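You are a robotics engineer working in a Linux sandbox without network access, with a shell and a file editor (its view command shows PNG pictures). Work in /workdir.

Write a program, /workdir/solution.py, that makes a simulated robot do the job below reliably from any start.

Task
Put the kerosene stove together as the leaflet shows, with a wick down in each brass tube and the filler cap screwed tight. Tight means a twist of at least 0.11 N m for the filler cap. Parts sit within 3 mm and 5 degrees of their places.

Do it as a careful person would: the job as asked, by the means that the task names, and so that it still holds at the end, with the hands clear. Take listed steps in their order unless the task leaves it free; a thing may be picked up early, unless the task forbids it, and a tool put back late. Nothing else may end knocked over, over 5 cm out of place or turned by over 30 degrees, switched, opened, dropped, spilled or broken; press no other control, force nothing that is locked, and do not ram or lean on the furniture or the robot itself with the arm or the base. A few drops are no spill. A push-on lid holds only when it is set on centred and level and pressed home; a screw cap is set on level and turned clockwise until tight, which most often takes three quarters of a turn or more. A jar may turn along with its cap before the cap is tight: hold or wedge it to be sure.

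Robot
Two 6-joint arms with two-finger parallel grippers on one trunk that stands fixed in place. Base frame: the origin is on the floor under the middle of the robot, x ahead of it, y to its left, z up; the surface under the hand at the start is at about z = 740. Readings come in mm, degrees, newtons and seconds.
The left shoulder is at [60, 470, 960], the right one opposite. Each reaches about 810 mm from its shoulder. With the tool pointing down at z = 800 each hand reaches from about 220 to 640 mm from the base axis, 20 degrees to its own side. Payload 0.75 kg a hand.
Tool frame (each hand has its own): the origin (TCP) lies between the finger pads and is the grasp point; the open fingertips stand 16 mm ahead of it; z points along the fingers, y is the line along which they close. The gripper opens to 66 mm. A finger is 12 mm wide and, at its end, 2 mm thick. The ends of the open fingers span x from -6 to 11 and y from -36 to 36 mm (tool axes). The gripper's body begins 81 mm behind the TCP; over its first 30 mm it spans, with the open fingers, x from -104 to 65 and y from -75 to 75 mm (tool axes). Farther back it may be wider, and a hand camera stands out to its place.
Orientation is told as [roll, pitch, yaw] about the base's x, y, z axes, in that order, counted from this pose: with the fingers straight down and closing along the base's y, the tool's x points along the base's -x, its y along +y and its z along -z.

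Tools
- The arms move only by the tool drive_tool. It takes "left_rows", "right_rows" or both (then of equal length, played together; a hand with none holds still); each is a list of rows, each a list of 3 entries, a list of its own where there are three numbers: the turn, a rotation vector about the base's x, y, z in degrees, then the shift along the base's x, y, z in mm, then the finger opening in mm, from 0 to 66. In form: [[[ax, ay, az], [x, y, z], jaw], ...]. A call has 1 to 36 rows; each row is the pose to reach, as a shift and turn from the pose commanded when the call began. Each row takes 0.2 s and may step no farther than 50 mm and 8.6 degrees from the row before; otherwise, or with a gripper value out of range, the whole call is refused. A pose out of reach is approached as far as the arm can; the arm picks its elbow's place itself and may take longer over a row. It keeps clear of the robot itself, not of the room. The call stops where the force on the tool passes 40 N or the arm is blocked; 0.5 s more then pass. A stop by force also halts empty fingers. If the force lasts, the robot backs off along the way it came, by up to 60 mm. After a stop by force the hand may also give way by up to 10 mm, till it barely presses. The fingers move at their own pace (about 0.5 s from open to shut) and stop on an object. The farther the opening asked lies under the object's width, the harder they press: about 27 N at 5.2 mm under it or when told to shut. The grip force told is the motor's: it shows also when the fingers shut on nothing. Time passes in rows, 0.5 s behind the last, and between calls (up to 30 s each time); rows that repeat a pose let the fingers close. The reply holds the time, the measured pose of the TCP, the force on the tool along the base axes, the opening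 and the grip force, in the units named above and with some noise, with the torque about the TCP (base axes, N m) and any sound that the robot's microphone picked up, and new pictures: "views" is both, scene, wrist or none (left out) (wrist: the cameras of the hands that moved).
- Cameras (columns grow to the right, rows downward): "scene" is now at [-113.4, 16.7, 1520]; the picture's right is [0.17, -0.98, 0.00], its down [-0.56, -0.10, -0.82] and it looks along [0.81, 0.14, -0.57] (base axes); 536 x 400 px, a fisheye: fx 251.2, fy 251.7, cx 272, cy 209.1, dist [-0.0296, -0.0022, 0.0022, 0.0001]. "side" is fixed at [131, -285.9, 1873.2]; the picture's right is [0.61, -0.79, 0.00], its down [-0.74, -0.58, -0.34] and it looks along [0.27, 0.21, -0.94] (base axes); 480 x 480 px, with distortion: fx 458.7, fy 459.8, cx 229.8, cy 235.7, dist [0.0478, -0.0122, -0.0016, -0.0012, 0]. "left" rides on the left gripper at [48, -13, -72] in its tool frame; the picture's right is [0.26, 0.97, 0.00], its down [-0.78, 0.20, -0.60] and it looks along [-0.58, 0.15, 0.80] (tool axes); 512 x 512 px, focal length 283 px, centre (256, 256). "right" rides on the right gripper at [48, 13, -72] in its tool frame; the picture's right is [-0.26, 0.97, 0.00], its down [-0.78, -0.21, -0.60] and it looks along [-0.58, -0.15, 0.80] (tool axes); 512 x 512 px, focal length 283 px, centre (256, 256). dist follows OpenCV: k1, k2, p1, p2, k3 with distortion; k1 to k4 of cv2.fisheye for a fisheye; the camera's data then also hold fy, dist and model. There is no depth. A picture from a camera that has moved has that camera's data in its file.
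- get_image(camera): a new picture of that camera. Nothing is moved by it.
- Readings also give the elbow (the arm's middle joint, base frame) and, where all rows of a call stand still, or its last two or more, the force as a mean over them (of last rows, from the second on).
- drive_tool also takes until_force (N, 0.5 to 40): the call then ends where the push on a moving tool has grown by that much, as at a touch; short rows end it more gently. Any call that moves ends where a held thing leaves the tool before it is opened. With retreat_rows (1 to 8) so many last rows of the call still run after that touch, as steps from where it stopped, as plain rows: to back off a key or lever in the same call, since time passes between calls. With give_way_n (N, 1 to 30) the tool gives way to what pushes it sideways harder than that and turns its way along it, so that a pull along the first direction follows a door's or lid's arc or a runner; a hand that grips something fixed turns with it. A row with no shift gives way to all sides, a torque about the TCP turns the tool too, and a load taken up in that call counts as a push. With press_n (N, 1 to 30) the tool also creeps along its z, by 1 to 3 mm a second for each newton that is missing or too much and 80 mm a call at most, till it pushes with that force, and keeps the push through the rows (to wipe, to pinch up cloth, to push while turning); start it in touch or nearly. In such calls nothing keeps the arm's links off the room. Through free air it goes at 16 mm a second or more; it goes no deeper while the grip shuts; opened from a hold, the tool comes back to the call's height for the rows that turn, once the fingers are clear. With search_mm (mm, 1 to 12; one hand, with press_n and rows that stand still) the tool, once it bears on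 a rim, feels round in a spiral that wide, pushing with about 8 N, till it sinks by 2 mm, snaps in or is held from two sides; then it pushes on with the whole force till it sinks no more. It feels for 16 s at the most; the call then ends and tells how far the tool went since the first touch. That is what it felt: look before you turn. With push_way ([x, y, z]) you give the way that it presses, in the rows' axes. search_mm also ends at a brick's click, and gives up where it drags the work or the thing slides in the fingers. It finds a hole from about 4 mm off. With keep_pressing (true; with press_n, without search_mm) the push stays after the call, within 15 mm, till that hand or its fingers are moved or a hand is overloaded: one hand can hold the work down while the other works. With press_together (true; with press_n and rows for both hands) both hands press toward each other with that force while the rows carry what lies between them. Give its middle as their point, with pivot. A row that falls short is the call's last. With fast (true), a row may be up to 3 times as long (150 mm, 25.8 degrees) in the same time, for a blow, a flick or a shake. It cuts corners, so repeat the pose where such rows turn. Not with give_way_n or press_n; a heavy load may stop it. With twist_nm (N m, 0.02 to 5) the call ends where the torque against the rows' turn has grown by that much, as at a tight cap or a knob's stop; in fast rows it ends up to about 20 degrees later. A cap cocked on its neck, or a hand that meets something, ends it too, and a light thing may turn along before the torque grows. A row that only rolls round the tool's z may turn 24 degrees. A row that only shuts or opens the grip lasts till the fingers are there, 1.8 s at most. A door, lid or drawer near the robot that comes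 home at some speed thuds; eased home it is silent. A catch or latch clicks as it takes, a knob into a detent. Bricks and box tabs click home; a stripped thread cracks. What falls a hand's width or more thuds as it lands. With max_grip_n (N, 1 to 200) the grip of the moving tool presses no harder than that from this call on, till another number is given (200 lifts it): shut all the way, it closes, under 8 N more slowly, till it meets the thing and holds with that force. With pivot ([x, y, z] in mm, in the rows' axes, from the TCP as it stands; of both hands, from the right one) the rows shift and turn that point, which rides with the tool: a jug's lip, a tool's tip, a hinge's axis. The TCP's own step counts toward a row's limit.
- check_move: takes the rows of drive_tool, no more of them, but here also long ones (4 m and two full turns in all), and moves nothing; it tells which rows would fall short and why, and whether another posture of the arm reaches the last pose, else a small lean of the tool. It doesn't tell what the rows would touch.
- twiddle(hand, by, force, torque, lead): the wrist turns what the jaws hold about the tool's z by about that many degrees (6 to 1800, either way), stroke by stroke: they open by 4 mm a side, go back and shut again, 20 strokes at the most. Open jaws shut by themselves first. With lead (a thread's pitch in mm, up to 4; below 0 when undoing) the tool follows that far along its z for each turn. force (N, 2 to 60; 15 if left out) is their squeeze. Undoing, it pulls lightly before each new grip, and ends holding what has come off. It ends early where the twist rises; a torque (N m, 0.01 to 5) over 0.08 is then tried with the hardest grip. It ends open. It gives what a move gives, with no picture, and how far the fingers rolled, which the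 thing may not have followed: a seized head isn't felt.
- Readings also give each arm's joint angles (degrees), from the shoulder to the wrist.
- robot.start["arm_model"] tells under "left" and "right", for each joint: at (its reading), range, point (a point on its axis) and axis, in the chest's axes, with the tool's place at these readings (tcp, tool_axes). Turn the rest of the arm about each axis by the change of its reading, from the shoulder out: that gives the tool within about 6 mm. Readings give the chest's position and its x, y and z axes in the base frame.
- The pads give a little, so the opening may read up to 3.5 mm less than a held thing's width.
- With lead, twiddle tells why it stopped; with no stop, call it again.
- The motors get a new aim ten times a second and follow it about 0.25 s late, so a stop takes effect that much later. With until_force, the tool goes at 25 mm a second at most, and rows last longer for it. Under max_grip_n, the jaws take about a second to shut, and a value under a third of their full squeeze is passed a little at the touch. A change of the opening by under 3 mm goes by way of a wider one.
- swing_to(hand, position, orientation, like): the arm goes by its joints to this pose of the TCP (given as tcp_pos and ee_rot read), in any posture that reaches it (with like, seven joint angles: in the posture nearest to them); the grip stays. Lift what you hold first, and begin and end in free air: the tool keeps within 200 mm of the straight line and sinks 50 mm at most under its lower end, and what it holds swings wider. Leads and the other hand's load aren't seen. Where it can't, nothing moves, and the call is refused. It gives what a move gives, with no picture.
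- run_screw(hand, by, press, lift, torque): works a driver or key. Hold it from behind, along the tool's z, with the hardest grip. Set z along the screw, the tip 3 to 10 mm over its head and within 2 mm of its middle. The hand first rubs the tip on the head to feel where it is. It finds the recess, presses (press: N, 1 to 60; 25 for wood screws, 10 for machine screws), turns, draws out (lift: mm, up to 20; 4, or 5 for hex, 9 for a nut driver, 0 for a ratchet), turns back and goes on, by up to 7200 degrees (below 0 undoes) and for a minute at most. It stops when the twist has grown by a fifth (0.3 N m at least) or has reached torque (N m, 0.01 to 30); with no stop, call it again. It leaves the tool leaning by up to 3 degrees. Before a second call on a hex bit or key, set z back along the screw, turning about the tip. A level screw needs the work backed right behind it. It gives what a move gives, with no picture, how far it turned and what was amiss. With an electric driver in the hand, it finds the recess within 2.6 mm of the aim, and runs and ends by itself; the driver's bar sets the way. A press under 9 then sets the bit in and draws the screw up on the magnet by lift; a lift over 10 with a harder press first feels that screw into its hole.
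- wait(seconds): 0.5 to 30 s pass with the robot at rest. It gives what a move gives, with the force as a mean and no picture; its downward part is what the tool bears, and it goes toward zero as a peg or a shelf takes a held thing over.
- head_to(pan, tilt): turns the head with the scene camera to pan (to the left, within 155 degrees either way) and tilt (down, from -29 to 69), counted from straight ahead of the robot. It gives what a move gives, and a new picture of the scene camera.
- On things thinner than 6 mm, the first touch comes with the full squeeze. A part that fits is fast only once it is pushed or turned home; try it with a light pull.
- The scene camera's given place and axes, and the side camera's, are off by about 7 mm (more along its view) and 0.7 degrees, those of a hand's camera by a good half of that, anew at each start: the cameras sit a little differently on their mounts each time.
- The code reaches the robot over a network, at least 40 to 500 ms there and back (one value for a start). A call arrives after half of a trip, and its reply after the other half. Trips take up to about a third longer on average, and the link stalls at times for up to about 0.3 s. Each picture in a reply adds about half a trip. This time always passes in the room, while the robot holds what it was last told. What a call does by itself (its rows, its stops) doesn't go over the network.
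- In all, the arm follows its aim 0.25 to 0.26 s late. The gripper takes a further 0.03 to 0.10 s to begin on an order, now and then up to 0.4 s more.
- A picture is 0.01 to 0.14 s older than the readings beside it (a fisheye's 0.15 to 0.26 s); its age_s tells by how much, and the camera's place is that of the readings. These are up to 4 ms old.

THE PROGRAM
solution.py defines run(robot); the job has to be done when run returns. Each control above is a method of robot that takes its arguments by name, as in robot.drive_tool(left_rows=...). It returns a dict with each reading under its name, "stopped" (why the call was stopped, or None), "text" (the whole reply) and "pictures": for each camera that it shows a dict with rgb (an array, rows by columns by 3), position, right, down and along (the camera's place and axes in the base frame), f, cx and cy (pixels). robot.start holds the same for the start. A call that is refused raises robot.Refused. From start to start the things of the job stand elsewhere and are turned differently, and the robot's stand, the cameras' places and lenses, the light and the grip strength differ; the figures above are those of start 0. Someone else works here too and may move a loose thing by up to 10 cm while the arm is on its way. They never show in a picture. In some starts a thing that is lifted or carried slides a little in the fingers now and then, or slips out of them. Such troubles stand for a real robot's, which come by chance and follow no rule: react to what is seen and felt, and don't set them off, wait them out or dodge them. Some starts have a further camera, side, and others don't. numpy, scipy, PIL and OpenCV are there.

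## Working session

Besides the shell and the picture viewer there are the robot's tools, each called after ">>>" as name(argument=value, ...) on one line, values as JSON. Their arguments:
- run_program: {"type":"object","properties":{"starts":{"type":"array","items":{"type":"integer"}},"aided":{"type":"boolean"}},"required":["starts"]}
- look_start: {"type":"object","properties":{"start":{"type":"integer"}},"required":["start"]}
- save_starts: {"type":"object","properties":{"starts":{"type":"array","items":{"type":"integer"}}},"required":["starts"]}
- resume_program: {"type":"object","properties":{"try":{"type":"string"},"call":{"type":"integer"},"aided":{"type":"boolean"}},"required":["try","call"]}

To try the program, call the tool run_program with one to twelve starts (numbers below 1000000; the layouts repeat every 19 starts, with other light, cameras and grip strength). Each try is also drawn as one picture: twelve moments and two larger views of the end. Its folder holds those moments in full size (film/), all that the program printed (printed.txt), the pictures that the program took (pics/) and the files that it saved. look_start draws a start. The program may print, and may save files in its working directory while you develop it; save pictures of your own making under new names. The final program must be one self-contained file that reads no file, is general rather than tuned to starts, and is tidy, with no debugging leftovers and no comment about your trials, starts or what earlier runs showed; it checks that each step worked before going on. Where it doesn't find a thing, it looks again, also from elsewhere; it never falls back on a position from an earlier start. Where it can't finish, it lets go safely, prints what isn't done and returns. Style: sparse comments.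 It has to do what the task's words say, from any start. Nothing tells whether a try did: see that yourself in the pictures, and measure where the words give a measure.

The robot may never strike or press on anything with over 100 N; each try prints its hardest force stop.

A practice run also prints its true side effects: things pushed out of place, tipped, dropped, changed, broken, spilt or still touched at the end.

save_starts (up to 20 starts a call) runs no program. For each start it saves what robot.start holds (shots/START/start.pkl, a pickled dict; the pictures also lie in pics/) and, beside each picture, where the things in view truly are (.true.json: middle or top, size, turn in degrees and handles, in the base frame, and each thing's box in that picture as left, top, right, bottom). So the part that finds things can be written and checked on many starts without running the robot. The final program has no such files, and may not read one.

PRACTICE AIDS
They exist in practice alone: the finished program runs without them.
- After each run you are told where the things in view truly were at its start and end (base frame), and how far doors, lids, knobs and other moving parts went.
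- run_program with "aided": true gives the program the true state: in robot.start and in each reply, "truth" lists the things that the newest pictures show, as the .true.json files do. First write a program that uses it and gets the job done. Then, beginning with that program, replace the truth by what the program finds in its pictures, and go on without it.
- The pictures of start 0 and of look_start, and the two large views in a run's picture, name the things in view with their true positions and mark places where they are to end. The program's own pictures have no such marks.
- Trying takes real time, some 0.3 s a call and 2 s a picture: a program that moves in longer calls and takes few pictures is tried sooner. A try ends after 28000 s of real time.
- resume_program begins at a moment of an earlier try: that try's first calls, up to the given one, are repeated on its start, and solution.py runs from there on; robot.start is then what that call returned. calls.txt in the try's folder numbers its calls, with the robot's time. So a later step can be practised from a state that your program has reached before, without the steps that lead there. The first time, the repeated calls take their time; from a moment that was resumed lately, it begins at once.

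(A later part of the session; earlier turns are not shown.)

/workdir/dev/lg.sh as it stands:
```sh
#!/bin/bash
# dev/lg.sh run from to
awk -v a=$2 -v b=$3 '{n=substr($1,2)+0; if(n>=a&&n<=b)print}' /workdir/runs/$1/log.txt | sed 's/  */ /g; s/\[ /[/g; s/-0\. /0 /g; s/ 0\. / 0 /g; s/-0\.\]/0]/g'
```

>>> run_program(starts=[3,6,9,12,15,18,20,21,23,24,26,29], aided=true)

```text
start 3: the program ran to its end; ended at 1416 s after 639 calls; force stops 0; side effects: none; picture: runs/019_start3/film.png
truly, at the start (base frame, mm): stove tank middle [545.0, -99.0, 841.0], turned -86.0 degrees; stove wick middle [352.0, 142.0, 774.0], turned -108.0 degrees; stove wick middle [340.0, 108.0, 774.0], turned -108.0 degrees; stove wick middle [329.0, 74.0, 774.0], turned -108.0 degrees; stove wick middle [389.0, 130.0, 774.0], turned -108.0 degrees; stove wick middle [378.0, 96.0, 774.0], turned -108.0 degrees; stove wick middle [367.0, 62.0, 774.0], turned -108.0 degrees; narrow pierced sleeve middle [362.0, -192.0, 776.0], turned 170.0 degrees; wide pierced sleeve middle [463.0, 316.0, 778.0], turned -102.0 degrees; heat shield middle [583.0, 144.0, 786.0], turned -8.0 degrees; pan support middle [523.0, -413.0, 751.0], turned 35.0 degrees; filler cap middle [368.0, 235.0, 748.0], turned 52.0 degrees; wick block middle [359.0, 102.0, 753.0], turned -108.0 degrees
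truly, at the end (base frame, mm): stove tank middle [543.0, -100.0, 841.0], turned -86.0 degrees; stove wick middle [541.0, -66.0, 840.0], turned -135.0 degrees; stove wick middle [574.0, -115.0, 840.0], turned -138.0 degrees; stove wick middle [515.0, -119.0, 840.0], turned -116.0 degrees; stove wick middle [572.0, -80.0, 840.0], turned -139.0 degrees; stove wick middle [513.0, -85.0, 840.0], turned -126.0 degrees; stove wick middle [546.0, -134.0, 840.0], turned -136.0 degrees; narrow pierced sleeve middle [543.0, -99.0, 868.0], turned 124.0 degrees; wide pierced sleeve middle [542.0, -100.0, 870.0], turned 35.0 degrees; heat shield middle [583.0, 144.0, 786.0], turned -8.0 degrees; pan support middle [523.0, -413.0, 751.0], turned 35.0 degrees; filler cap middle [452.0, -106.0, 807.0], turned -49.0 degrees; tube cap middle [394.0, 486.0, 755.0], turned -90.0 degrees; tube cap middle [382.0, 578.0, 755.0], turned -90.0 degrees; steaming tube middle [505.0, 560.0, 802.0], turned -90.0 degrees; tube cap middle [370.0, 670.0, 755.0], turned -90.0 degrees
Trouble: the wide sleeve does not sit right
Trouble: the wide sleeve does not go down into its place
Trouble: the wide sleeve does not go down into its place
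Trouble: the wide sleeve does not go down into its place
Trouble: the wide sleeve does not go down into its place
Trouble: the wide sleeve does not go down into its place
Trouble: the wide sleeve does not go down into its place
Trouble: the wide sleeve does not sit right
Not done: put in the wide sleeve; put in the heat shield; put in the pan support

start 6: the program ran to its end; ended at 1499 s after 604 calls; force stops 0; side effects: none; picture: runs/019_start6/film.png
truly, at the start (base frame, mm): stove tank middle [516.0, -168.0, 841.0], turned -63.0 degrees; stove wick middle [376.0, 97.0, 774.0], turned -92.0 degrees; stove wick middle [375.0, 61.0, 774.0], turned -92.0 degrees; stove wick middle [374.0, 25.0, 774.0], turned -92.0 degrees; stove wick middle [416.0, 96.0, 774.0], turned -92.0 degrees; stove wick middle [415.0, 60.0, 774.0], turned -92.0 degrees; stove wick middle [414.0, 24.0, 774.0], turned -92.0 degrees; narrow pierced sleeve middle [333.0, -386.0, 776.0], turned 78.0 degrees; wide pierced sleeve middle [381.0, 308.0, 778.0], turned -64.0 degrees; heat shield middle [539.0, 111.0, 786.0], turned -28.0 degrees; pan support middle [645.0, -459.0, 751.0], turned -85.0 degrees; filler cap middle [405.0, 186.0, 748.0], turned -143.0 degrees; wick block middle [395.0, 60.0, 753.0], turned -92.0 degrees; tube cap middle [394.0, 436.0, 755.0], turned -90.0 degrees
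truly, at the end (base frame, mm): stove tank middle [514.0, -168.0, 841.0], turned -63.0 degrees; stove wick middle [533.0, -140.0, 840.0], turned -85.0 degrees; stove wick middle [496.0, -197.0, 840.0], turned -115.0 degrees; stove wick middle [548.0, -170.0, 840.0], turned -123.0 degrees; stove wick middle [499.0, -138.0, 840.0], turned -123.0 degrees; stove wick middle [480.0, -167.0, 840.0], turned -117.0 degrees; stove wick middle [529.0, -199.0, 840.0], turned -85.0 degrees; narrow pierced sleeve middle [514.0, -169.0, 868.0], turned 65.0 degrees; wide pierced sleeve middle [514.0, -168.0, 870.0], turned 90.0 degrees; heat shield middle [515.0, -168.0, 878.0], turned -126.0 degrees; pan support middle [526.0, -162.0, 941.0], turned -63.0 degrees; filler cap middle [432.0, -210.0, 807.0], turned 165.0 degrees; tube cap middle [382.0, 528.0, 755.0], turned -90.0 degrees; steaming tube middle [505.0, 510.0, 802.0], turned -90.0 degrees; tube cap middle [394.0, 436.0, 755.0], turned -90.0 degrees; tube cap middle [370.0, 620.0, 755.0], turned -90.0 degrees
Trouble: the left arm was stopped: stopped in row 7 (left hand): the held thing left the tool; the commanded pose is now the measured one
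The stove is put together.

start 9: the program ran to its end; ended at 1204 s after 449 calls; force stops 0; side effects: none; picture: runs/019_start9/film.png
truly, at the start (base frame, mm): stove tank middle [501.0, -93.0, 841.0], turned -178.0 degrees; stove wick middle [404.0, 178.0, 774.0], turned -92.0 degrees; stove wick middle [403.0, 142.0, 774.0], turned -92.0 degrees; stove wick middle [401.0, 106.0, 774.0], turned -92.0 degrees; stove wick middle [444.0, 176.0, 774.0], turned -92.0 degrees; stove wick middle [443.0, 140.0, 774.0], turned -92.0 degrees; stove wick middle [441.0, 104.0, 774.0], turned -92.0 degrees; narrow pierced sleeve middle [317.0, 1.0, 776.0], turned -74.0 degrees; wide pierced sleeve middle [507.0, 351.0, 778.0], turned 158.0 degrees; heat shield middle [576.0, 160.0, 786.0], turned -86.0 degrees; pan support middle [572.0, -382.0, 751.0], turned -93.0 degrees; filler cap middle [449.0, 244.0, 748.0], turned -114.0 degrees; wick block middle [423.0, 141.0, 753.0], turned -92.0 degrees
truly, at the end (base frame, mm): stove tank middle [500.0, -90.0, 841.0], turned -177.0 degrees; stove wick middle [481.0, -62.0, 840.0], turned -74.0 degrees; stove wick middle [403.0, 139.0, 774.0], turned -93.0 degrees; stove wick middle [533.0, -88.0, 840.0], turned -96.0 degrees; stove wick middle [515.0, -59.0, 840.0], turned -87.0 degrees; stove wick middle [301.0, 97.0, 768.0], turned -130.0 degrees; stove wick middle [442.0, 101.0, 774.0], turned -85.0 degrees; narrow pierced sleeve middle [317.0, 1.0, 776.0], turned -74.0 degrees; wide pierced sleeve middle [507.0, 351.0, 778.0], turned 158.0 degrees; heat shield middle [576.0, 160.0, 786.0], turned -86.0 degrees; pan support middle [572.0, -382.0, 751.0], turned -93.0 degrees; filler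 cap middle [495.0, 2.0, 807.0], turned -101.0 degrees; tube cap middle [394.0, 486.0, 755.0], turned -90.0 degrees; steaming tube middle [505.0, 560.0, 802.0], turned -90.0 degrees; tube cap middle [382.0, 578.0, 755.0], turned -90.0 degrees; tube cap middle [370.0, 670.0, 755.0], turned -90.0 degrees
Trouble: the wick does not go down into its place
Trouble: the wick does not go down into its place
Trouble: the wick does not go down into its place
Trouble: the wick does not go down into its place
Trouble: the wick does not go down into its place
Trouble: the wick does not go down into its place
Trouble: the wick does not go down into its place
Trouble: the wick does not go down into its place
Not done: put in the wicks; put in the narrow sleeve; put in the wide sleeve; put in the heat shield; put in the pan support

start 12: the program ran to its end; ended at 1234 s after 467 calls; force stops 0; side effects: none; picture: runs/019_start12/film.png
truly, at the start (base frame, mm): stove tank middle [507.0, 17.0, 841.0], turned -87.0 degrees; stove wick middle [325.0, 323.0, 774.0], turned -89.0 degrees; stove wick middle [326.0, 287.0, 774.0], turned -89.0 degrees; stove wick middle [326.0, 251.0, 774.0], turned -89.0 degrees; stove wick middle [365.0, 324.0, 774.0], turned -89.0 degrees; stove wick middle [366.0, 288.0, 774.0], turned -89.0 degrees; stove wick middle [366.0, 252.0, 774.0], turned -89.0 degrees; narrow pierced sleeve middle [330.0, -78.0, 776.0], turned -95.0 degrees; wide pierced sleeve middle [522.0, 455.0, 778.0], turned -92.0 degrees; heat shield middle [515.0, 254.0, 786.0], turned -114.0 degrees; pan support middle [431.0, -249.0, 751.0], turned -168.0 degrees; filler cap middle [274.0, 187.0, 748.0], turned 153.0 degrees; wick block middle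 [346.0, 288.0, 753.0], turned -89.0 degrees; steaming tube middle [455.0, 660.0, 802.0], turned -90.0 degrees; tube cap middle [344.0, 586.0, 755.0], turned -90.0 degrees; steaming tube middle [560.0, 630.0, 802.0], turned -90.0 degrees
truly, at the end (base frame, mm): stove tank middle [505.0, 20.0, 841.0], turned -89.0 degrees; stove wick middle [504.0, 53.0, 840.0], turned -42.0 degrees; stove wick middle [330.0, 287.0, 774.0], turned -90.0 degrees; stove wick middle [535.0, 3.0, 840.0], turned -35.0 degrees; stove wick middle [271.0, 1.0, 745.0], turned -94.0 degrees; stove wick middle [370.0, 287.0, 774.0], turned -90.0 degrees; stove wick middle [370.0, 251.0, 774.0], turned -90.0 degrees; narrow pierced sleeve middle [330.0, -78.0, 776.0], turned -95.0 degrees; wide pierced sleeve middle [522.0, 455.0, 778.0], turned -92.0 degrees; heat shield middle [515.0, 254.0, 786.0], turned -114.0 degrees; pan support middle [431.0, -249.0, 751.0], turned -168.0 degrees; filler cap middle [413.0, 18.0, 807.0], turned -127.0 degrees; tube cap middle [344.0, 586.0, 755.0], turned -90.0 degrees; steaming tube middle [455.0, 660.0, 802.0], turned -90.0 degrees; tube cap middle [332.0, 678.0, 755.0], turned -90.0 degrees; steaming tube middle [560.0, 630.0, 802.0], turned -90.0 degrees
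Trouble: the left arm was stopped: stopped in row 18 (left hand): the held thing left the tool; the commanded pose is now the measured one
Trouble: the wick does not go down into its place
Trouble: the wick does not go down into its place
Trouble: the wick does not go down into its place
Trouble: the wick does not go down into its place
Trouble: the wick does not go down into its place
Trouble: the wick does not go down into its place
Trouble: the wick does not go down into its place
Trouble: the wick does not go down into its place
Not done: put in the wicks; put in the narrow sleeve; put in the wide sleeve; put in the heat shield; put in the pan support

start 15: the program ran to its end; ended at 1198 s after 514 calls; force stops 0; side effects: none; picture: runs/019_start15/film.png
truly, at the start (base frame, mm): stove tank middle [418.0, -77.0, 841.0], turned -86.0 degrees; stove wick middle [323.0, 180.0, 774.0], turned -117.0 degrees; stove wick middle [307.0, 148.0, 774.0], turned -117.0 degrees; stove wick middle [291.0, 116.0, 774.0], turned -117.0 degrees; stove wick middle [359.0, 162.0, 774.0], turned -117.0 degrees; stove wick middle [343.0, 130.0, 774.0], turned -117.0 degrees; stove wick middle [327.0, 98.0, 774.0], turned -117.0 degrees; narrow pierced sleeve middle [404.0, -257.0, 776.0], turned -60.0 degrees; wide pierced sleeve middle [448.0, 253.0, 778.0], turned 87.0 degrees; heat shield middle [510.0, 125.0, 786.0], turned -90.0 degrees; pan support middle [502.0, -412.0, 751.0], turned 173.0 degrees; filler cap middle [305.0, -380.0, 748.0], turned -1.0 degrees; wick block middle [325.0, 139.0, 753.0], turned -117.0 degrees; tube cap middle [294.0, 486.0, 755.0], turned -90.0 degrees; steaming tube middle [405.0, 560.0, 802.0], turned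 -90.0 degrees; steaming tube middle [510.0, 530.0, 802.0], turned -90.0 degrees
truly, at the end (base frame, mm): stove tank middle [415.0, -82.0, 841.0], turned -83.0 degrees; stove wick middle [388.0, -103.0, 840.0], turned -163.0 degrees; stove wick middle [384.0, -69.0, 840.0], turned -82.0 degrees; stove wick middle [447.0, -95.0, 840.0], turned -135.0 degrees; stove wick middle [411.0, -49.0, 840.0], turned -76.0 degrees; stove wick middle [443.0, -62.0, 840.0], turned -133.0 degrees; stove wick middle [419.0, -116.0, 840.0], turned 156.0 degrees; narrow pierced sleeve middle [415.0, -82.0, 868.0], turned -52.0 degrees; wide pierced sleeve middle [414.0, -82.0, 870.0], turned 3.0 degrees; heat shield middle [416.0, -82.0, 878.0], turned -59.0 degrees; pan support middle [410.0, -95.0, 941.0], turned 157.0 degrees; filler cap middle [324.0, -94.0, 807.0], turned -13.0 degrees; steaming tube middle [405.0, 560.0, 802.0], turned -90.0 degrees; tube cap middle [294.0, 486.0, 755.0], turned -90.0 degrees; steaming tube middle [510.0, 530.0, 802.0], turned -90.0 degrees; tube cap middle [282.0, 578.0, 755.0], turned -90.0 degrees
Trouble: the wide sleeve does not go down into its place
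The stove is put together.

start 18: the program ran to its end; ended at 1714 s after 745 calls; force stops 0; side effects: none; picture: runs/019_start18/film.png
truly, at the start (base frame, mm): stove tank middle [576.0, -24.0, 841.0], turned -89.0 degrees; stove wick middle [487.0, 232.0, 774.0], turned -94.0 degrees; stove wick middle [484.0, 197.0, 774.0], turned -94.0 degrees; stove wick middle [482.0, 161.0, 774.0], turned -94.0 degrees; stove wick middle [527.0, 230.0, 774.0], turned -94.0 degrees; stove wick middle [524.0, 194.0, 774.0], turned -94.0 degrees; stove wick middle [522.0, 158.0, 774.0], turned -94.0 degrees; narrow pierced sleeve middle [407.0, 57.0, 776.0], turned 119.0 degrees; wide pierced sleeve middle [547.0, 348.0, 778.0], turned 40.0 degrees; heat shield middle [634.0, 175.0, 786.0], turned -90.0 degrees; pan support middle [534.0, -330.0, 751.0], turned -84.0 degrees; filler cap middle [422.0, -128.0, 748.0], turned 94.0 degrees; wick block middle [504.0, 195.0, 753.0], turned -94.0 degrees
truly, at the end (base frame, mm): stove tank middle [512.0, -48.0, 841.0], turned -101.0 degrees; stove wick middle [505.0, -81.0, 840.0], turned -81.0 degrees; stove wick middle [537.0, -70.0, 840.0], turned -141.0 degrees; stove wick middle [486.0, -26.0, 840.0], turned -120.0 degrees; stove wick middle [544.0, -37.0, 840.0], turned -19.0 degrees; stove wick middle [519.0, -14.0, 840.0], turned -33.0 degrees; stove wick middle [480.0, -59.0, 840.0], turned -140.0 degrees; narrow pierced sleeve middle [512.0, -47.0, 868.0], turned 117.0 degrees; wide pierced sleeve middle [513.0, -48.0, 870.0], turned -60.0 degrees; heat shield middle [512.0, -47.0, 878.0], turned -138.0 degrees; pan support middle [525.0, -50.0, 941.0], turned -101.0 degrees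; filler cap middle [422.0, -30.0, 807.0], turned 32.0 degrees; tube cap middle [444.0, 536.0, 755.0], turned -90.0 degrees; tube cap middle [432.0, 628.0, 755.0], turned -90.0 degrees; steaming tube middle [555.0, 610.0, 802.0], turned -90.0 degrees; tube cap middle [420.0, 720.0, 755.0], turned -90.0 degrees
Trouble: the filler cap does not go down into its place
Trouble: the wick does not go down into its place
Trouble: the wick does not go down into its place
Trouble: the wick does not go down into its place
Trouble: the wick does not go down into its place
Trouble: the wick does not go down into its place
The stove is put together.

start 20: the program ran to its end; ended at 1710 s after 646 calls; force stops 0; side effects: none; picture: runs/019_start20/film.png
truly, at the start (base frame, mm): stove tank middle [487.0, -101.0, 841.0], turned -180.0 degrees; stove wick middle [339.0, 184.0, 774.0], turned -106.0 degrees; stove wick middle [329.0, 149.0, 774.0], turned -106.0 degrees; stove wick middle [319.0, 114.0, 774.0], turned -106.0 degrees; stove wick middle [377.0, 173.0, 774.0], turned -106.0 degrees; stove wick middle [368.0, 138.0, 774.0], turned -106.0 degrees; stove wick middle [358.0, 103.0, 774.0], turned -106.0 degrees; narrow pierced sleeve middle [311.0, -153.0, 776.0], turned -46.0 degrees; wide pierced sleeve middle [521.0, 338.0, 778.0], turned 85.0 degrees; heat shield middle [510.0, 125.0, 786.0], turned 96.0 degrees; pan support middle [487.0, -346.0, 751.0], turned 89.0 degrees; filler cap middle [342.0, 40.0, 748.0], turned 180.0 degrees; wick block middle [348.0, 144.0, 753.0], turned -106.0 degrees; leaflet middle [719.0, -78.0, 873.0], turned -90.0 degrees
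truly, at the end (base frame, mm): stove tank middle [486.0, -98.0, 841.0], turned -179.0 degrees; stove wick middle [502.0, -68.0, 840.0], turned -172.0 degrees; stove wick middle [520.0, -96.0, 840.0], turned -139.0 degrees; stove wick middle [469.0, -127.0, 840.0], turned -129.0 degrees; stove wick middle [468.0, -69.0, 840.0], turned -179.0 degrees; stove wick middle [503.0, -126.0, 840.0], turned -169.0 degrees; stove wick middle [452.0, -98.0, 840.0], turned -128.0 degrees; narrow pierced sleeve middle [486.0, -97.0, 868.0], turned -55.0 degrees; wide pierced sleeve middle [486.0, -98.0, 870.0], turned -24.0 degrees; heat shield middle [485.0, -98.0, 878.0], turned 148.0 degrees; pan support middle [475.0, -91.0, 941.0], turned 61.0 degrees; filler cap middle [484.0, -6.0, 807.0], turned 62.0 degrees; steaming tube middle [455.0, 610.0, 802.0], turned -90.0 degrees; tube cap middle [344.0, 536.0, 755.0], turned -90.0 degrees; tube cap middle [332.0, 628.0, 755.0], turned -90.0 degrees; steaming tube middle [560.0, 580.0, 802.0], turned -90.0 degrees
The stove is put together.

start 21: the program ran to its end; ended at 1653 s after 711 calls; force stops 0; side effects: none; picture: runs/019_start21/film.png
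truly, at the start (base frame, mm): stove tank middle [498.0, -13.0, 841.0], turned 176.0 degrees; stove wick middle [325.0, 280.0, 774.0], turned -116.0 degrees; stove wick middle [309.0, 248.0, 774.0], turned -116.0 degrees; stove wick middle [294.0, 215.0, 774.0], turned -116.0 degrees; stove wick middle [361.0, 262.0, 774.0], turned -116.0 degrees; stove wick middle [345.0, 230.0, 774.0], turned -116.0 degrees; stove wick middle [330.0, 198.0, 774.0], turned -116.0 degrees; narrow pierced sleeve middle [286.0, 95.0, 776.0], turned -83.0 degrees; wide pierced sleeve middle [378.0, 500.0, 778.0], turned -42.0 degrees; heat shield middle [500.0, 252.0, 786.0], turned 64.0 degrees; pan support middle [446.0, -248.0, 751.0], turned 85.0 degrees; filler cap middle [302.0, 366.0, 748.0], turned 76.0 degrees; wick block middle [327.0, 239.0, 753.0], turned -116.0 degrees; leaflet middle [739.0, 70.0, 873.0], turned -90.0 degrees; tube cap middle [344.0, 636.0, 755.0], turned -90.0 degrees
truly, at the end (base frame, mm): stove tank middle [495.0, -8.0, 841.0], turned 177.0 degrees; stove wick middle [477.0, -36.0, 840.0], turned -152.0 degrees; stove wick middle [513.0, 21.0, 840.0], turned -153.0 degrees; stove wick middle [530.0, -10.0, 840.0], turned -158.0 degrees; stove wick middle [511.0, -38.0, 840.0], turned -75.0 degrees; stove wick middle [462.0, -6.0, 840.0], turned -162.0 degrees; stove wick middle [480.0, 23.0, 840.0], turned 157.0 degrees; narrow pierced sleeve middle [496.0, -8.0, 868.0], turned -76.0 degrees; wide pierced sleeve middle [495.0, -7.0, 870.0], turned -149.0 degrees; heat shield middle [496.0, -8.0, 878.0], turned 15.0 degrees; pan support middle [494.0, -21.0, 941.0], turned 177.0 degrees; filler cap middle [500.0, 84.0, 807.0], turned 79.0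 degrees; tube cap middle [344.0, 636.0, 755.0], turned -90.0 degrees; steaming tube middle [455.0, 710.0, 802.0], turned -90.0 degrees; tube cap middle [332.0, 728.0, 755.0], turned -90.0 degrees; steaming tube middle [560.0, 680.0, 802.0], turned -90.0 degrees
Trouble: the wide sleeve does not go down into its place
Trouble: the wide sleeve is not where it was
Trouble: the heat shield does not go down into its place
Trouble: the heat shield does not go down into its place
Trouble: the heat shield does not go down into its place
Trouble: the heat shield does not go down into its place
Trouble: the heat shield does not go down into its place
Trouble: the heat shield does not go down into its place
The stove is put together.

start 23: the program ran to its end; ended at 1308 s after 601 calls; force stops 0; side effects: none; picture: runs/019_start23/film.png
truly, at the start (base frame, mm): stove tank middle [524.0, -48.0, 841.0], turned 165.0 degrees; stove wick middle [352.0, 218.0, 774.0], turned -95.0 degrees; stove wick middle [349.0, 182.0, 774.0], turned -95.0 degrees; stove wick middle [346.0, 146.0, 774.0], turned -95.0 degrees; stove wick middle [392.0, 215.0, 774.0], turned -95.0 degrees; stove wick middle [389.0, 179.0, 774.0], turned -95.0 degrees; stove wick middle [386.0, 143.0, 774.0], turned -95.0 degrees; narrow pierced sleeve middle [361.0, -284.0, 776.0], turned -171.0 degrees; wide pierced sleeve middle [554.0, 428.0, 778.0], turned -7.0 degrees; heat shield middle [543.0, 221.0, 786.0], turned 123.0 degrees; pan support middle [534.0, -336.0, 751.0], turned 158.0 degrees; filler cap middle [323.0, -157.0, 748.0], turned 21.0 degrees; wick block middle [369.0, 180.0, 753.0], turned -95.0 degrees; tube cap middle [394.0, 536.0, 755.0], turned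 -90.0 degrees; steaming tube middle [505.0, 610.0, 802.0], turned -90.0 degrees; steaming tube middle [610.0, 580.0, 802.0], turned -90.0 degrees
truly, at the end (base frame, mm): stove tank middle [476.0, 6.0, 841.0], turned 168.0 degrees; stove wick middle [509.0, -1.0, 840.0], turned -44.0 degrees; stove wick middle [486.0, -26.0, 840.0], turned -44.0 degrees; stove wick middle [465.0, 39.0, 840.0], turned -62.0 degrees; stove wick middle [443.0, 13.0, 840.0], turned -110.0 degrees; stove wick middle [499.0, 31.0, 840.0], turned -72.0 degrees; stove wick middle [454.0, -19.0, 840.0], turned -72.0 degrees; narrow pierced sleeve middle [476.0, 6.0, 868.0], turned 167.0 degrees; wide pierced sleeve middle [476.0, 6.0, 870.0], turned -65.0 degrees; heat shield middle [477.0, 6.0, 878.0], turned 131.0 degrees; pan support middle [474.0, -7.0, 941.0], turned 168.0 degrees; filler cap middle [496.0, 96.0, 807.0], turned 6.0 degrees; tube cap middle [394.0, 536.0, 755.0], turned -90.0 degrees; steaming tube middle [505.0, 610.0, 802.0], turned -90.0 degrees; tube cap middle [382.0, 628.0, 755.0], turned -90.0 degrees; tube cap middle [370.0, 720.0, 755.0], turned -90.0 degrees
Trouble: the filler cap does not go down into its place
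Trouble: the filler cap does not go down into its place
Trouble: the wick does not go down into its place
The stove is put together.

start 24: the program ran to its end; ended at 1549 s after 622 calls; force stops 0; side effects: none; picture: runs/019_start24/film.png
truly, at the start (base frame, mm): stove tank middle [463.0, -77.0, 841.0], turned -91.0 degrees; stove wick middle [295.0, 216.0, 774.0], turned -75.0 degrees; stove wick middle [304.0, 181.0, 774.0], turned -75.0 degrees; stove wick middle [313.0, 146.0, 774.0], turned -75.0 degrees; stove wick middle [334.0, 226.0, 774.0], turned -75.0 degrees; stove wick middle [343.0, 191.0, 774.0], turned -75.0 degrees; stove wick middle [352.0, 156.0, 774.0], turned -75.0 degrees; narrow pierced sleeve middle [290.0, -86.0, 776.0], turned 165.0 degrees; wide pierced sleeve middle [519.0, 331.0, 778.0], turned 11.0 degrees; heat shield middle [553.0, 129.0, 786.0], turned -94.0 degrees; pan support middle [487.0, -348.0, 751.0], turned 166.0 degrees; filler cap middle [303.0, 83.0, 748.0], turned -156.0 degrees; wick block middle [324.0, 186.0, 753.0], turned -75.0 degrees; tube cap middle [344.0, 486.0, 755.0], turned -90.0 degrees; steaming tube middle [455.0, 560.0, 802.0], turned -90.0 degrees; steaming tube middle [560.0, 530.0, 802.0], turned -90.0 degrees
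truly, at the end (base frame, mm): stove tank middle [460.0, -79.0, 841.0], turned -90.0 degrees; stove wick middle [430.0, -62.0, 840.0], turned -90.0 degrees; stove wick middle [489.0, -96.0, 840.0], turned -29.0 degrees; stove wick middle [460.0, -45.0, 840.0], turned -90.0 degrees; stove wick middle [459.0, -113.0, 840.0], turned -40.0 degrees; stove wick middle [431.0, -95.0, 840.0], turned -132.0 degrees; stove wick middle [489.0, -62.0, 840.0], turned -141.0 degrees; narrow pierced sleeve middle [460.0, -79.0, 868.0], turned 145.0 degrees; wide pierced sleeve middle [459.0, -79.0, 870.0], turned -58.0 degrees; heat shield middle [460.0, -80.0, 878.0], turned -4.0 degrees; pan support middle [472.0, -79.0, 941.0], turned -90.0 degrees; filler cap middle [368.0, -78.0, 807.0], turned 154.0 degrees; steaming tube middle [455.0, 560.0, 802.0], turned -90.0 degrees; tube cap middle [344.0, 486.0, 755.0], turned -90.0 degrees; tube cap middle [332.0, 578.0, 755.0], turned -90.0 degrees; tube cap middle [320.0, 670.0, 755.0], turned -90.0 degrees
Trouble: the wick does not sit in the fingers as it should
Trouble: the wick does not go down into its place
The stove is put together.

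start 26: the program ran to its end; ended at 1170 s after 503 calls; force stops 0; side effects: none; picture: runs/019_start26/film.png
truly, at the start (base frame, mm): stove tank middle [542.0, -93.0, 841.0], turned -84.0 degrees; stove wick middle [451.0, 235.0, 774.0], turned -117.0 degrees; stove wick middle [435.0, 203.0, 774.0], turned -117.0 degrees; stove wick middle [418.0, 171.0, 774.0], turned -117.0 degrees; stove wick middle [487.0, 217.0, 774.0], turned -117.0 degrees; stove wick middle [470.0, 185.0, 774.0], turned -117.0 degrees; stove wick middle [454.0, 153.0, 774.0], turned -117.0 degrees; narrow pierced sleeve middle [355.0, 40.0, 776.0], turned -27.0 degrees; wide pierced sleeve middle [635.0, 262.0, 778.0], turned 12.0 degrees; heat shield middle [610.0, 125.0, 786.0], turned -90.0 degrees; pan support middle [540.0, -354.0, 751.0], turned 18.0 degrees; filler cap middle [368.0, -210.0, 748.0], turned 116.0 degrees; wick block middle [452.0, 194.0, 753.0], turned -117.0 degrees; tube cap middle [394.0, 486.0, 755.0], turned -90.0 degrees; steaming tube middle [505.0, 560.0, 802.0], turned -90.0 degrees
truly, at the end (base frame, mm): stove tank middle [501.0, -45.0, 841.0], turned -101.0 degrees; stove wick middle [533.0, -34.0, 840.0], turned -152.0 degrees; stove wick middle [494.0, -79.0, 840.0], turned -171.0 degrees; stove wick middle [475.0, -23.0, 840.0], turned -130.0 degrees; stove wick middle [469.0, -56.0, 840.0], turned -46.0 degrees; stove wick middle [298.0, -69.0, 768.0], turned -144.0 degrees; stove wick middle [508.0, -12.0, 840.0], turned -108.0 degrees; narrow pierced sleeve middle [355.0, 40.0, 776.0], turned -27.0 degrees; wide pierced sleeve middle [635.0, 262.0, 778.0], turned 12.0 degrees; heat shield middle [610.0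, 125.0, 786.0], turned -90.0 degrees; pan support middle [540.0, -354.0, 751.0], turned 18.0 degrees; filler cap middle [410.0, -27.0, 807.0], turned 49.0 degrees; tube cap middle [382.0, 578.0, 755.0], turned -90.0 degrees; tube cap middle [394.0, 486.0, 755.0], turned -90.0 degrees; steaming tube middle [505.0, 560.0, 802.0], turned -90.0 degrees; tube cap middle [370.0, 670.0, 755.0], turned -90.0 degrees
Trouble: the filler cap is not where it was
Trouble: the wick does not go down into its place
Trouble: the wick does not go down into its place
Trouble: the wick does not go down into its place
Trouble: the wick does not go down into its place
Trouble: the wick does not go down into its place
Trouble: the wick does not go down into its place
Trouble: the wick does not go down into its place
Trouble: the wick does not go down into its place
Not done: put in the wicks; put in the narrow sleeve; put in the wide sleeve; put in the heat shield; put in the pan support

start 29: the program ran to its end; ended at 1744 s after 658 calls; force stops 0; side effects: none; picture: runs/019_start29/film.png
truly, at the start (base frame, mm): stove tank middle [525.0, -80.0, 841.0], turned -90.0 degrees; stove wick middle [349.0, 178.0, 774.0], turned -89.0 degrees; stove wick middle [350.0, 142.0, 774.0], turned -89.0 degrees; stove wick middle [350.0, 106.0, 774.0], turned -89.0 degrees; stove wick middle [389.0, 178.0, 774.0], turned -89.0 degrees; stove wick middle [390.0, 142.0, 774.0], turned -89.0 degrees; stove wick middle [390.0, 106.0, 774.0], turned -89.0 degrees; narrow pierced sleeve middle [323.0, -315.0, 776.0], turned 147.0 degrees; wide pierced sleeve middle [404.0, 299.0, 778.0], turned 52.0 degrees; heat shield middle [610.0, 125.0, 786.0], turned -90.0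 degrees; pan support middle [488.0, -349.0, 751.0], turned -172.0 degrees; filler cap middle [463.0, 104.0, 748.0], turned 120.0 degrees; wick block middle [370.0, 142.0, 753.0], turned -89.0 degrees
truly, at the end (base frame, mm): stove tank middle [516.0, -84.0, 841.0], turned -88.0 degrees; stove wick middle [545.0, -66.0, 840.0], turned -128.0 degrees; stove wick middle [546.0, -100.0, 840.0], turned -118.0 degrees; stove wick middle [485.0, -69.0, 840.0], turned -94.0 degrees; stove wick middle [514.0, -50.0, 840.0], turned -119.0 degrees; stove wick middle [517.0, -118.0, 840.0], turned -168.0 degrees; narrow pierced sleeve middle [515.0, -84.0, 868.0], turned -160.0 degrees; wide pierced sleeve middle [515.0, -84.0, 870.0], turned -28.0 degrees; heat shield middle [516.0, -83.0, 878.0], turned -147.0 degrees; pan support middle [528.0, -83.0, 941.0], turned -88.0 degrees; filler cap middle [424.0, -87.0, 807.0], turned -176.0 degrees; steaming tube middle [505.0, 560.0, 802.0], turned -90.0 degrees; tube cap middle [394.0, 486.0, 755.0], turned -90.0 degrees; tube cap middle [382.0, 578.0, 755.0], turned -90.0 degrees; tube cap middle [370.0, 670.0, 755.0], turned -90.0 degrees; steaming tube middle [610.0, 530.0, 802.0], turned -90.0 degrees
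Trouble: the filler cap does not go down into its place
Trouble: the wick does not go down into its place
Trouble: the wide sleeve does not go down into its place
Trouble: the heat shield does not sit in the fingers as it should
The stove is put together.
```

```bash
cd /workdir; for r in 3 6 9 12 15 18 20 21 23 24 26 29; do echo "== $r $(tail -1 runs/019_start$r/log.txt)  shifted: $(grep -c SHIFTED runs/019_start$r/log.txt) moved: $(grep -c 'TRUTH moved' runs/019_start$r/log.txt)"; done; grep -n "TROUBLE" runs/019_start9/log.txt | head -3
```

```text
== 3 [639] END cpu 235 turned 1092 1415.8  shifted: 10 moved: 0
== 6 [604] END cpu 245 turned 1125 1498.8  shifted: 4 moved: 1
== 9 [449] END cpu 146 turned 1100 1204.0  shifted: 6 moved: 0
== 12 [467] END cpu 141 turned 1103 1233.5  shifted: 9 moved: 1
== 15 [514] END cpu 189 turned 1082 1197.6  shifted: 6 moved: 0
== 18 [745] END cpu 260 turned 1102 1714.0  shifted: 12 moved: 7
== 20 [646] END cpu 216 turned 1128 1709.7  shifted: 1 moved: 0
== 21 [711] END cpu 223 turned 1085 1653.3  shifted: 18 moved: 1
== 23 [601] END cpu 185 turned 1096 1307.5  shifted: 4 moved: 2
== 24 [622] END cpu 225 turned 1100 1549.0  shifted: 5 moved: 0
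== 26 [503] END cpu 180 turned 1085 1169.8  shifted: 3 moved: 3
== 29 [658] END cpu 229 turned 1106 1744.1  shifted: 6 moved: 0
200:[276] TROUBLE in set_in the wick does not go down into its place
216:[293] TROUBLE in set_in the wick does not go down into its place
285:[370] TROUBLE in set_in the wick does not go down into its place
```

```bash
cd /workdir && dev/lg.sh 019_start9 250 300 | cut -c1-200; echo; dev/lg.sh 019_start9 345 390 | cut -c1-200
```

```text
[251] see wick block ok 0.70/2 n175 [0. -0.1 0.3 0.7 1.3 0 ]
[258] see wick block ok 0.61/1 n119 [0 -0.1 0 0.1 0.3 0.2]
[259] jaw 0 op 8.1 grip 33 F[-1.2 0.8 0.5] T[1. -2. 0.]
[261] shift? wick 0.60 0.61 n23 [0. -1.1 0 1.1 0.2 0.4]
[261] see wick ok 0.60/0 n23 [-0.3 -0.1 0 0.2 0 0.5]
[261] = check_hold op 8.3 grip 33 F[1.1 0.6 -1.2] T[3. -8. 1.] pad [1.3 0.1 48.1] tilt 45.4 [404.3 179.4 792.1] true [405.0, 176.0, 820.0] y-92.0 t0 z[792.0, 848.0]
[261] SET_IN left [29.2 -16.9 92. ] 190
[263] see tank ok 0.87/1 n99 [0 0.1 0.1 -0.3 -0.7 0.7]
[263] shift? wick 0.67 0.68 n24 [-0.2 1.5 0 -1.3 -0.2 1.5]
[263] = check_hold op 8.3 grip 33 F[-5.9 5.1 -1.9] T[-7. -6. -4.] pad [1.3 0.1 48.1] tilt 45.4 [513.4 -47.2 961.6] true [513.0, -52.0, 990.0] y-78.0 t1 z[962.0, 1018.0]
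[267] see tank ok 0.76/1 n192 [0. -0.1 0.1 0 -0.3 -0.3]
[267] shift? wick 0.54 0.63 n24 [-0.2 1.1 0 -1.3 -0.2 1.6]
[267] = check_hold op 8.3 grip 33 F[3.3 -4.4 -1.3] T[4. 4. -2.] pad [1.3 0.1 48.1] tilt 45.4 [516.3 -54.7 868.4] true [516.0, -59.0, 896.0] y-82.0 t1 z[868.0, 924.0]
[270] see tank ok 0.77/2 n204 [0. 0 0 0. 0 -0.4]
[270] shift? wick 0.53 0.73 n24 SHIFTED [-0.2 1.9 0 -1.9 -0.3 2.3]
[270] see wick ok 0.73/0 n23 [-0.2 1.9 0 -1.9 -0.3 2.3]
[270] = check_hold op 8.3 grip 33 F[3.7 -1.9 -0.4] T[3. -5. -2.] pad [1.6 0.2 46. ] tilt 47.2 [515.3 -52.5 853.6] true [516.0, -59.0, 879.0] y-82.0 t1 z[851.0, 907.0]
[276] see tank ok 0.76/2 n195 [0.1 0 0 0.2 -0.3 -0.6]
[276] shift? wick 0.57 0.65 n23 [-0.6 3.5 0 -3.1 -0.5 -4.7]
[276] = check_hold op 8.3 grip 33 F[-1.9 2.1 10.3] T[28. 26. -5.] pad [1.5 0.2 46. ] tilt 47.2 [518.3 -59.2 844.3] true [517.0, -63.0, 870.0] y-80.0 t2 z[842.0, 898.0]
[276] TROUBLE in set_in the wick does not go down into its place
[276] RECOVER
[277] SET_IN left [29.2 16.8 92. ] 180
[279] see tank ok 0.82/1 n152 [0. 0.1 0 -0.8 0.2 0.5]
[279] shift? wick 0.29 0.64 n23 SHIFTED [-0.7 3.6 0 -3.8 -0.7 -0.8]
[279] see wick ok 0.63/1 n24 [-0.7 3.6 0 -3.8 -0.6 -0.8]
[279] = check_hold op 8.3 grip 33 F[4.9 -5.6 0.3] T[2. 4. 4.] pad [2.4 0.3 47.1] tilt 50.9 [479.8 -49.7 948.2] true [480.0, -57.0, 975.0] y-90.0 t5 z[947.0, 1004.0]
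[282] see tank ok 0.75/1 n209 [0 -0.1 0 0.1 -0.2 -0.5]
[282] shift? wick 0.77 n23
[282] = check_hold op 8.3 grip 33 F[4.4 -4.8 -1.4] T[6. 6. -2.] pad [2.4 0.3 47.1] tilt 50.9 [481.5 -56.8 869.3] true [481.0, -62.0, 896.0] y-91.0 t1 z[868.0, 924.0]
[285] see tank ok 0.74/0 n224 [0. 0 0 -0.1 -0.1 -0.1]
[285] shift? wick 0.75 n23
[285] = check_hold op 8.3 grip 33 F[2.5 -2.4 -1.2] T[0. -4. 2.] pad [2.4 0.3 47.1] tilt 50.9 [482.5 -57.1 852.4] true [482.0, -63.0, 879.0] y-91.0 t1 z[851.0, 907.0]
[293] see tank ok 0.71/2 n222 [0 0 0 0 -0.2 -0.5]
[293] shift? wick 0.72 n23
[293] = check_hold op 8.3 grip 32 F[-5.1 4.8 8.2] T[12. 14. 4.] pad [2.4 0.3 47.1] tilt 50.9 [483.9 -60. 842.7] true [483.0, -64.0, 869.0] y-90.0 t3 z[841.0, 898.0]
[293] TROUBLE in set_in the wick does not go down into its place
[293] RECOVER
[294] SET_IN left [29.2 16.8 92. ] 180
[296] see tank ok 0.87/0 n55 [0.1 0.1 0 -0.5 0.3 0.4]
[296] shift? wick 0.33 0.61 n23 SHIFTED [-0.5 3.1 0 -2.5 -0.4 -0.3]
[296] see wick ok 0.61/0 n24 [-0.5 3. 0 -2.6 -0.4 -0.3]
[296] = check_hold op 8.3 grip 33 F[-2.2 1.1 0.2] T[-2. 1. 1.] pad [2.3 0.2 47.6] tilt 53.9 [483. -52.8 959.5] true [483.0, -60.0, 987.0] y-89.0 t4 z[959.0, 1015.0]
[299] see tank ok 0.72/0 n189 [0 0 0 -0.2 0 -0.4]
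[299] shift? wick 0.76 n24
[299] = check_hold op 8.3 grip 33 F[4.6 -4.4 -1.6] T[5. 2. -8.] pad [2.3 0.3 47.6] tilt 53.9 [482.3 -57.4 869.8] true [482.0, -63.0, 897.0] y-90.0 t1 z[869.0, 925.0]

[347] see wide sleeve ok 0.72/2 n137 [0.3 0 0.1 -1.3 2.1 0.8]
[349] see wick block ok 0.69/2 n104 [0. 0.1 -0.8 0 0.1 -0.7]
[353] see wick block ok 0.48/1 n119 [0 0 0. -0.3 0.1 0.2]
[354] jaw 0 op 8.2 grip 33 F[-2.5 -3.8 1.3] T[-4. 1. 3.]
[356] shift? wick 0.84 n23
[356] see wick ok 0.84/0 n23 [-0.2 0.3 0 0 -0.1 0.1]
[356] = check_hold op 8.2 grip 33 F[0.9 0.7 -1.9] T[7. 0 2.] pad [0.4 -0.4 46.5] tilt 44.7 [443.7 141.9 789.1] true [444.0, 138.0, 817.0] y-93.0 t1 z[789.0, 845.0]
[356] SET_IN right [-29.2 -16.9 92. ] 110
[358] see tank ok 0.60/1 n40 [0.1 0.1 0.3 -0.2 0.2 -0.5]
[358] shift? wick 0.65 0.81 n23 SHIFTED [-1.4 -2.5 0 2.8 -1.6 -2.3]
[358] see wick ok 0.81/1 n25 [-1.4 -2.5 0 2.8 -1.6 -2.3]
[358] = check_hold op 8.2 grip 33 F[1.5 3.2 0.1] T[-1. 3. -3.] pad [-0.4 0 48.8] tilt 47.5 [514.8 -112.2 957.8] true [516.0, -119.0, 988.0] y-158.0 t1 z[960.0, 1016.0]
[361] see tank ok 0.66/3 n138 [-0.1 0.2 0.1 0 0.4 -0.7]
[361] shift? wick 0.61 0.74 n24 [0. 0 0 0.3 -0.2 4.5]
[361] = check_hold op 8.2 grip 34 F[2.3 1. -1.4] T[5. -3. 0.] pad [-0.4 0 48.8] tilt 47.5 [520.9 -114.1 870.8] true [521.0, -121.0, 901.0] y-157.0 t3 z[873.0, 929.0]
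[363] see tank ok 0.60/5 n137 [-0.1 0 0 0.3 0.1 -0.7]
[363] shift? wick 0.63 0.80 n24 SHIFTED [0.3 0.4 0 0.3 -0.2 4.7]
[363] see wick ok 0.80/1 n21 [0.3 0.3 0 0.4 -0.2 4.7]
[363] = check_hold op 8.2 grip 32 F[-0.3 -1.2 0.5] T[2. -2. 1.] pad [-0.9 0.4 44.2] tilt 47.1 [520.4 -113. 857.5] true [521.0, -119.0, 883.0] y-157.0 t3 z[854.0, 911.0]
[370] see tank ok 0.57/0 n140 [0 0 0. 0.1 -0.1 -0.2]
[370] shift? wick 0.71 n21
[370] = check_hold op 8.2 grip 33 F[-4.5 -2.7 11.7] T[-5. 11. -6.] pad [-0.9 0.4 44.2] tilt 47.1 [523.2 -110.5 845.9] true [523.0, -117.0, 871.0] y-157.0 t3 z[843.0, 899.0]
[370] TROUBLE in set_in the wick does not go down into its place
[370] RECOVER
[371] SET_IN right [-29.2 16.8 92. ] 130
[373] see tank ok 0.71/2 n68 [0. 0.2 0 -1.5 0.6 -0.6]
[373] shift? wick 0.82 n21
[373] = check_hold op 8.2 grip 33 F[-0.1 0.9 1.4] T[0. -4. 5.] pad [-0.9 0.4 44.2] tilt 47.1 [486. -113.9 961.3] true [487.0, -119.0, 987.0] y-138.0 t2 z[959.0, 1016.0]
[376] see tank ok 0.64/3 n210 [-0.1 -0.1 0.1 0.3 0.2 -1.1]
[376] shift? wick 0.79 n21
[376] = check_hold op 8.2 grip 33 F[-0.2 -0.4 -0.7] T[-3. -2. -1.] pad [-0.9 0.4 44.2] tilt 47.1 [486.2 -114.9 871.4] true [487.0, -120.0, 896.0] y-138.0 t2 z[868.0, 925.0]
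[379] see tank ok 0.61/0 n236 [0. 0 0 -0.1 0.1 -0.2]
[379] shift? wick 0.72 n21
[379] = check_hold op 8.2 grip 33 F[-1. -1.2 0.9] T[0. -4. -1.] pad [-0.8 0.4 44.2] tilt 47.1 [486.5 -114.9 852.5] true [487.0, -120.0, 877.0] y-137.0 t2 z[849.0, 906.0]
[383] see tank ok 0.62/1 n239 [0. 0 -0.1 -0.1 -0.1 -0.4]
[383] shift? wick 0.64 0.74 n21 [-1.9 -3.3 0 2.1 -1.2 1.4]
[383] = check_hold op 8.2 grip 33 F[-6. -4. 15.1] T[-18. 20. -4.] pad [-0.8 0.4 44.2] tilt 47.1 [489.6 -111.9 846. ] true [489.0, -118.0, 871.0] y-137.0 t3 z[843.0, 899.0]
[383] TROUBLE in set_in the wick does not go down into its place
[383] RECOVER
[384] SET_IN right [-29.2 16.8 92. ] 130
[386] see tank ok 0.71/1 n74 [0 0.1 0.1 -0.4 0.3 -0.2]
[386] shift? wick 0.81 n21
[386] = check_hold op 8.2 grip 34 F[-0.7 0.1 0.9] T[1. 2. 4.] pad [-0.8 0.4 44.2] tilt 47.1 [486.4 -113.7 959.8] true [487.0, -119.0, 986.0] y-137.0 t1 z[958.0, 1014.0]
[388] see tank ok 0.64/2 n214 [-0.1 0 0 -0.2 0.3 -0.7]
[388] shift? wick 0.79 n21
[388] = check_hold op 8.2 grip 33 F[0.4 0.2 0.9] T[4. 1. 1.] pad [-0.8 0.4 44.2] tilt 47.1 [486.2 -114.1 872.1] true [487.0, -120.0, 897.0] y-137.0 t2 z[869.0, 925.0]
[390] see tank ok 0.61/0 n241 [0 0 0 0.2 -0.2 0 ]
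[390] shift? wick 0.57 0.63 n21 [-2.3 -4. 0 2.7 -1.5 -8. ]
[390] = check_hold op 8.2 grip 33 F[-0.5 0.1 0.2] T[2. 0 4.] pad [-0.8 0.4 44.2] tilt 47.1 [485.6 -114.8 851.3] true [486.0, -120.0, 876.0] y-137.0 t1 z[848.0, 904.0]
```

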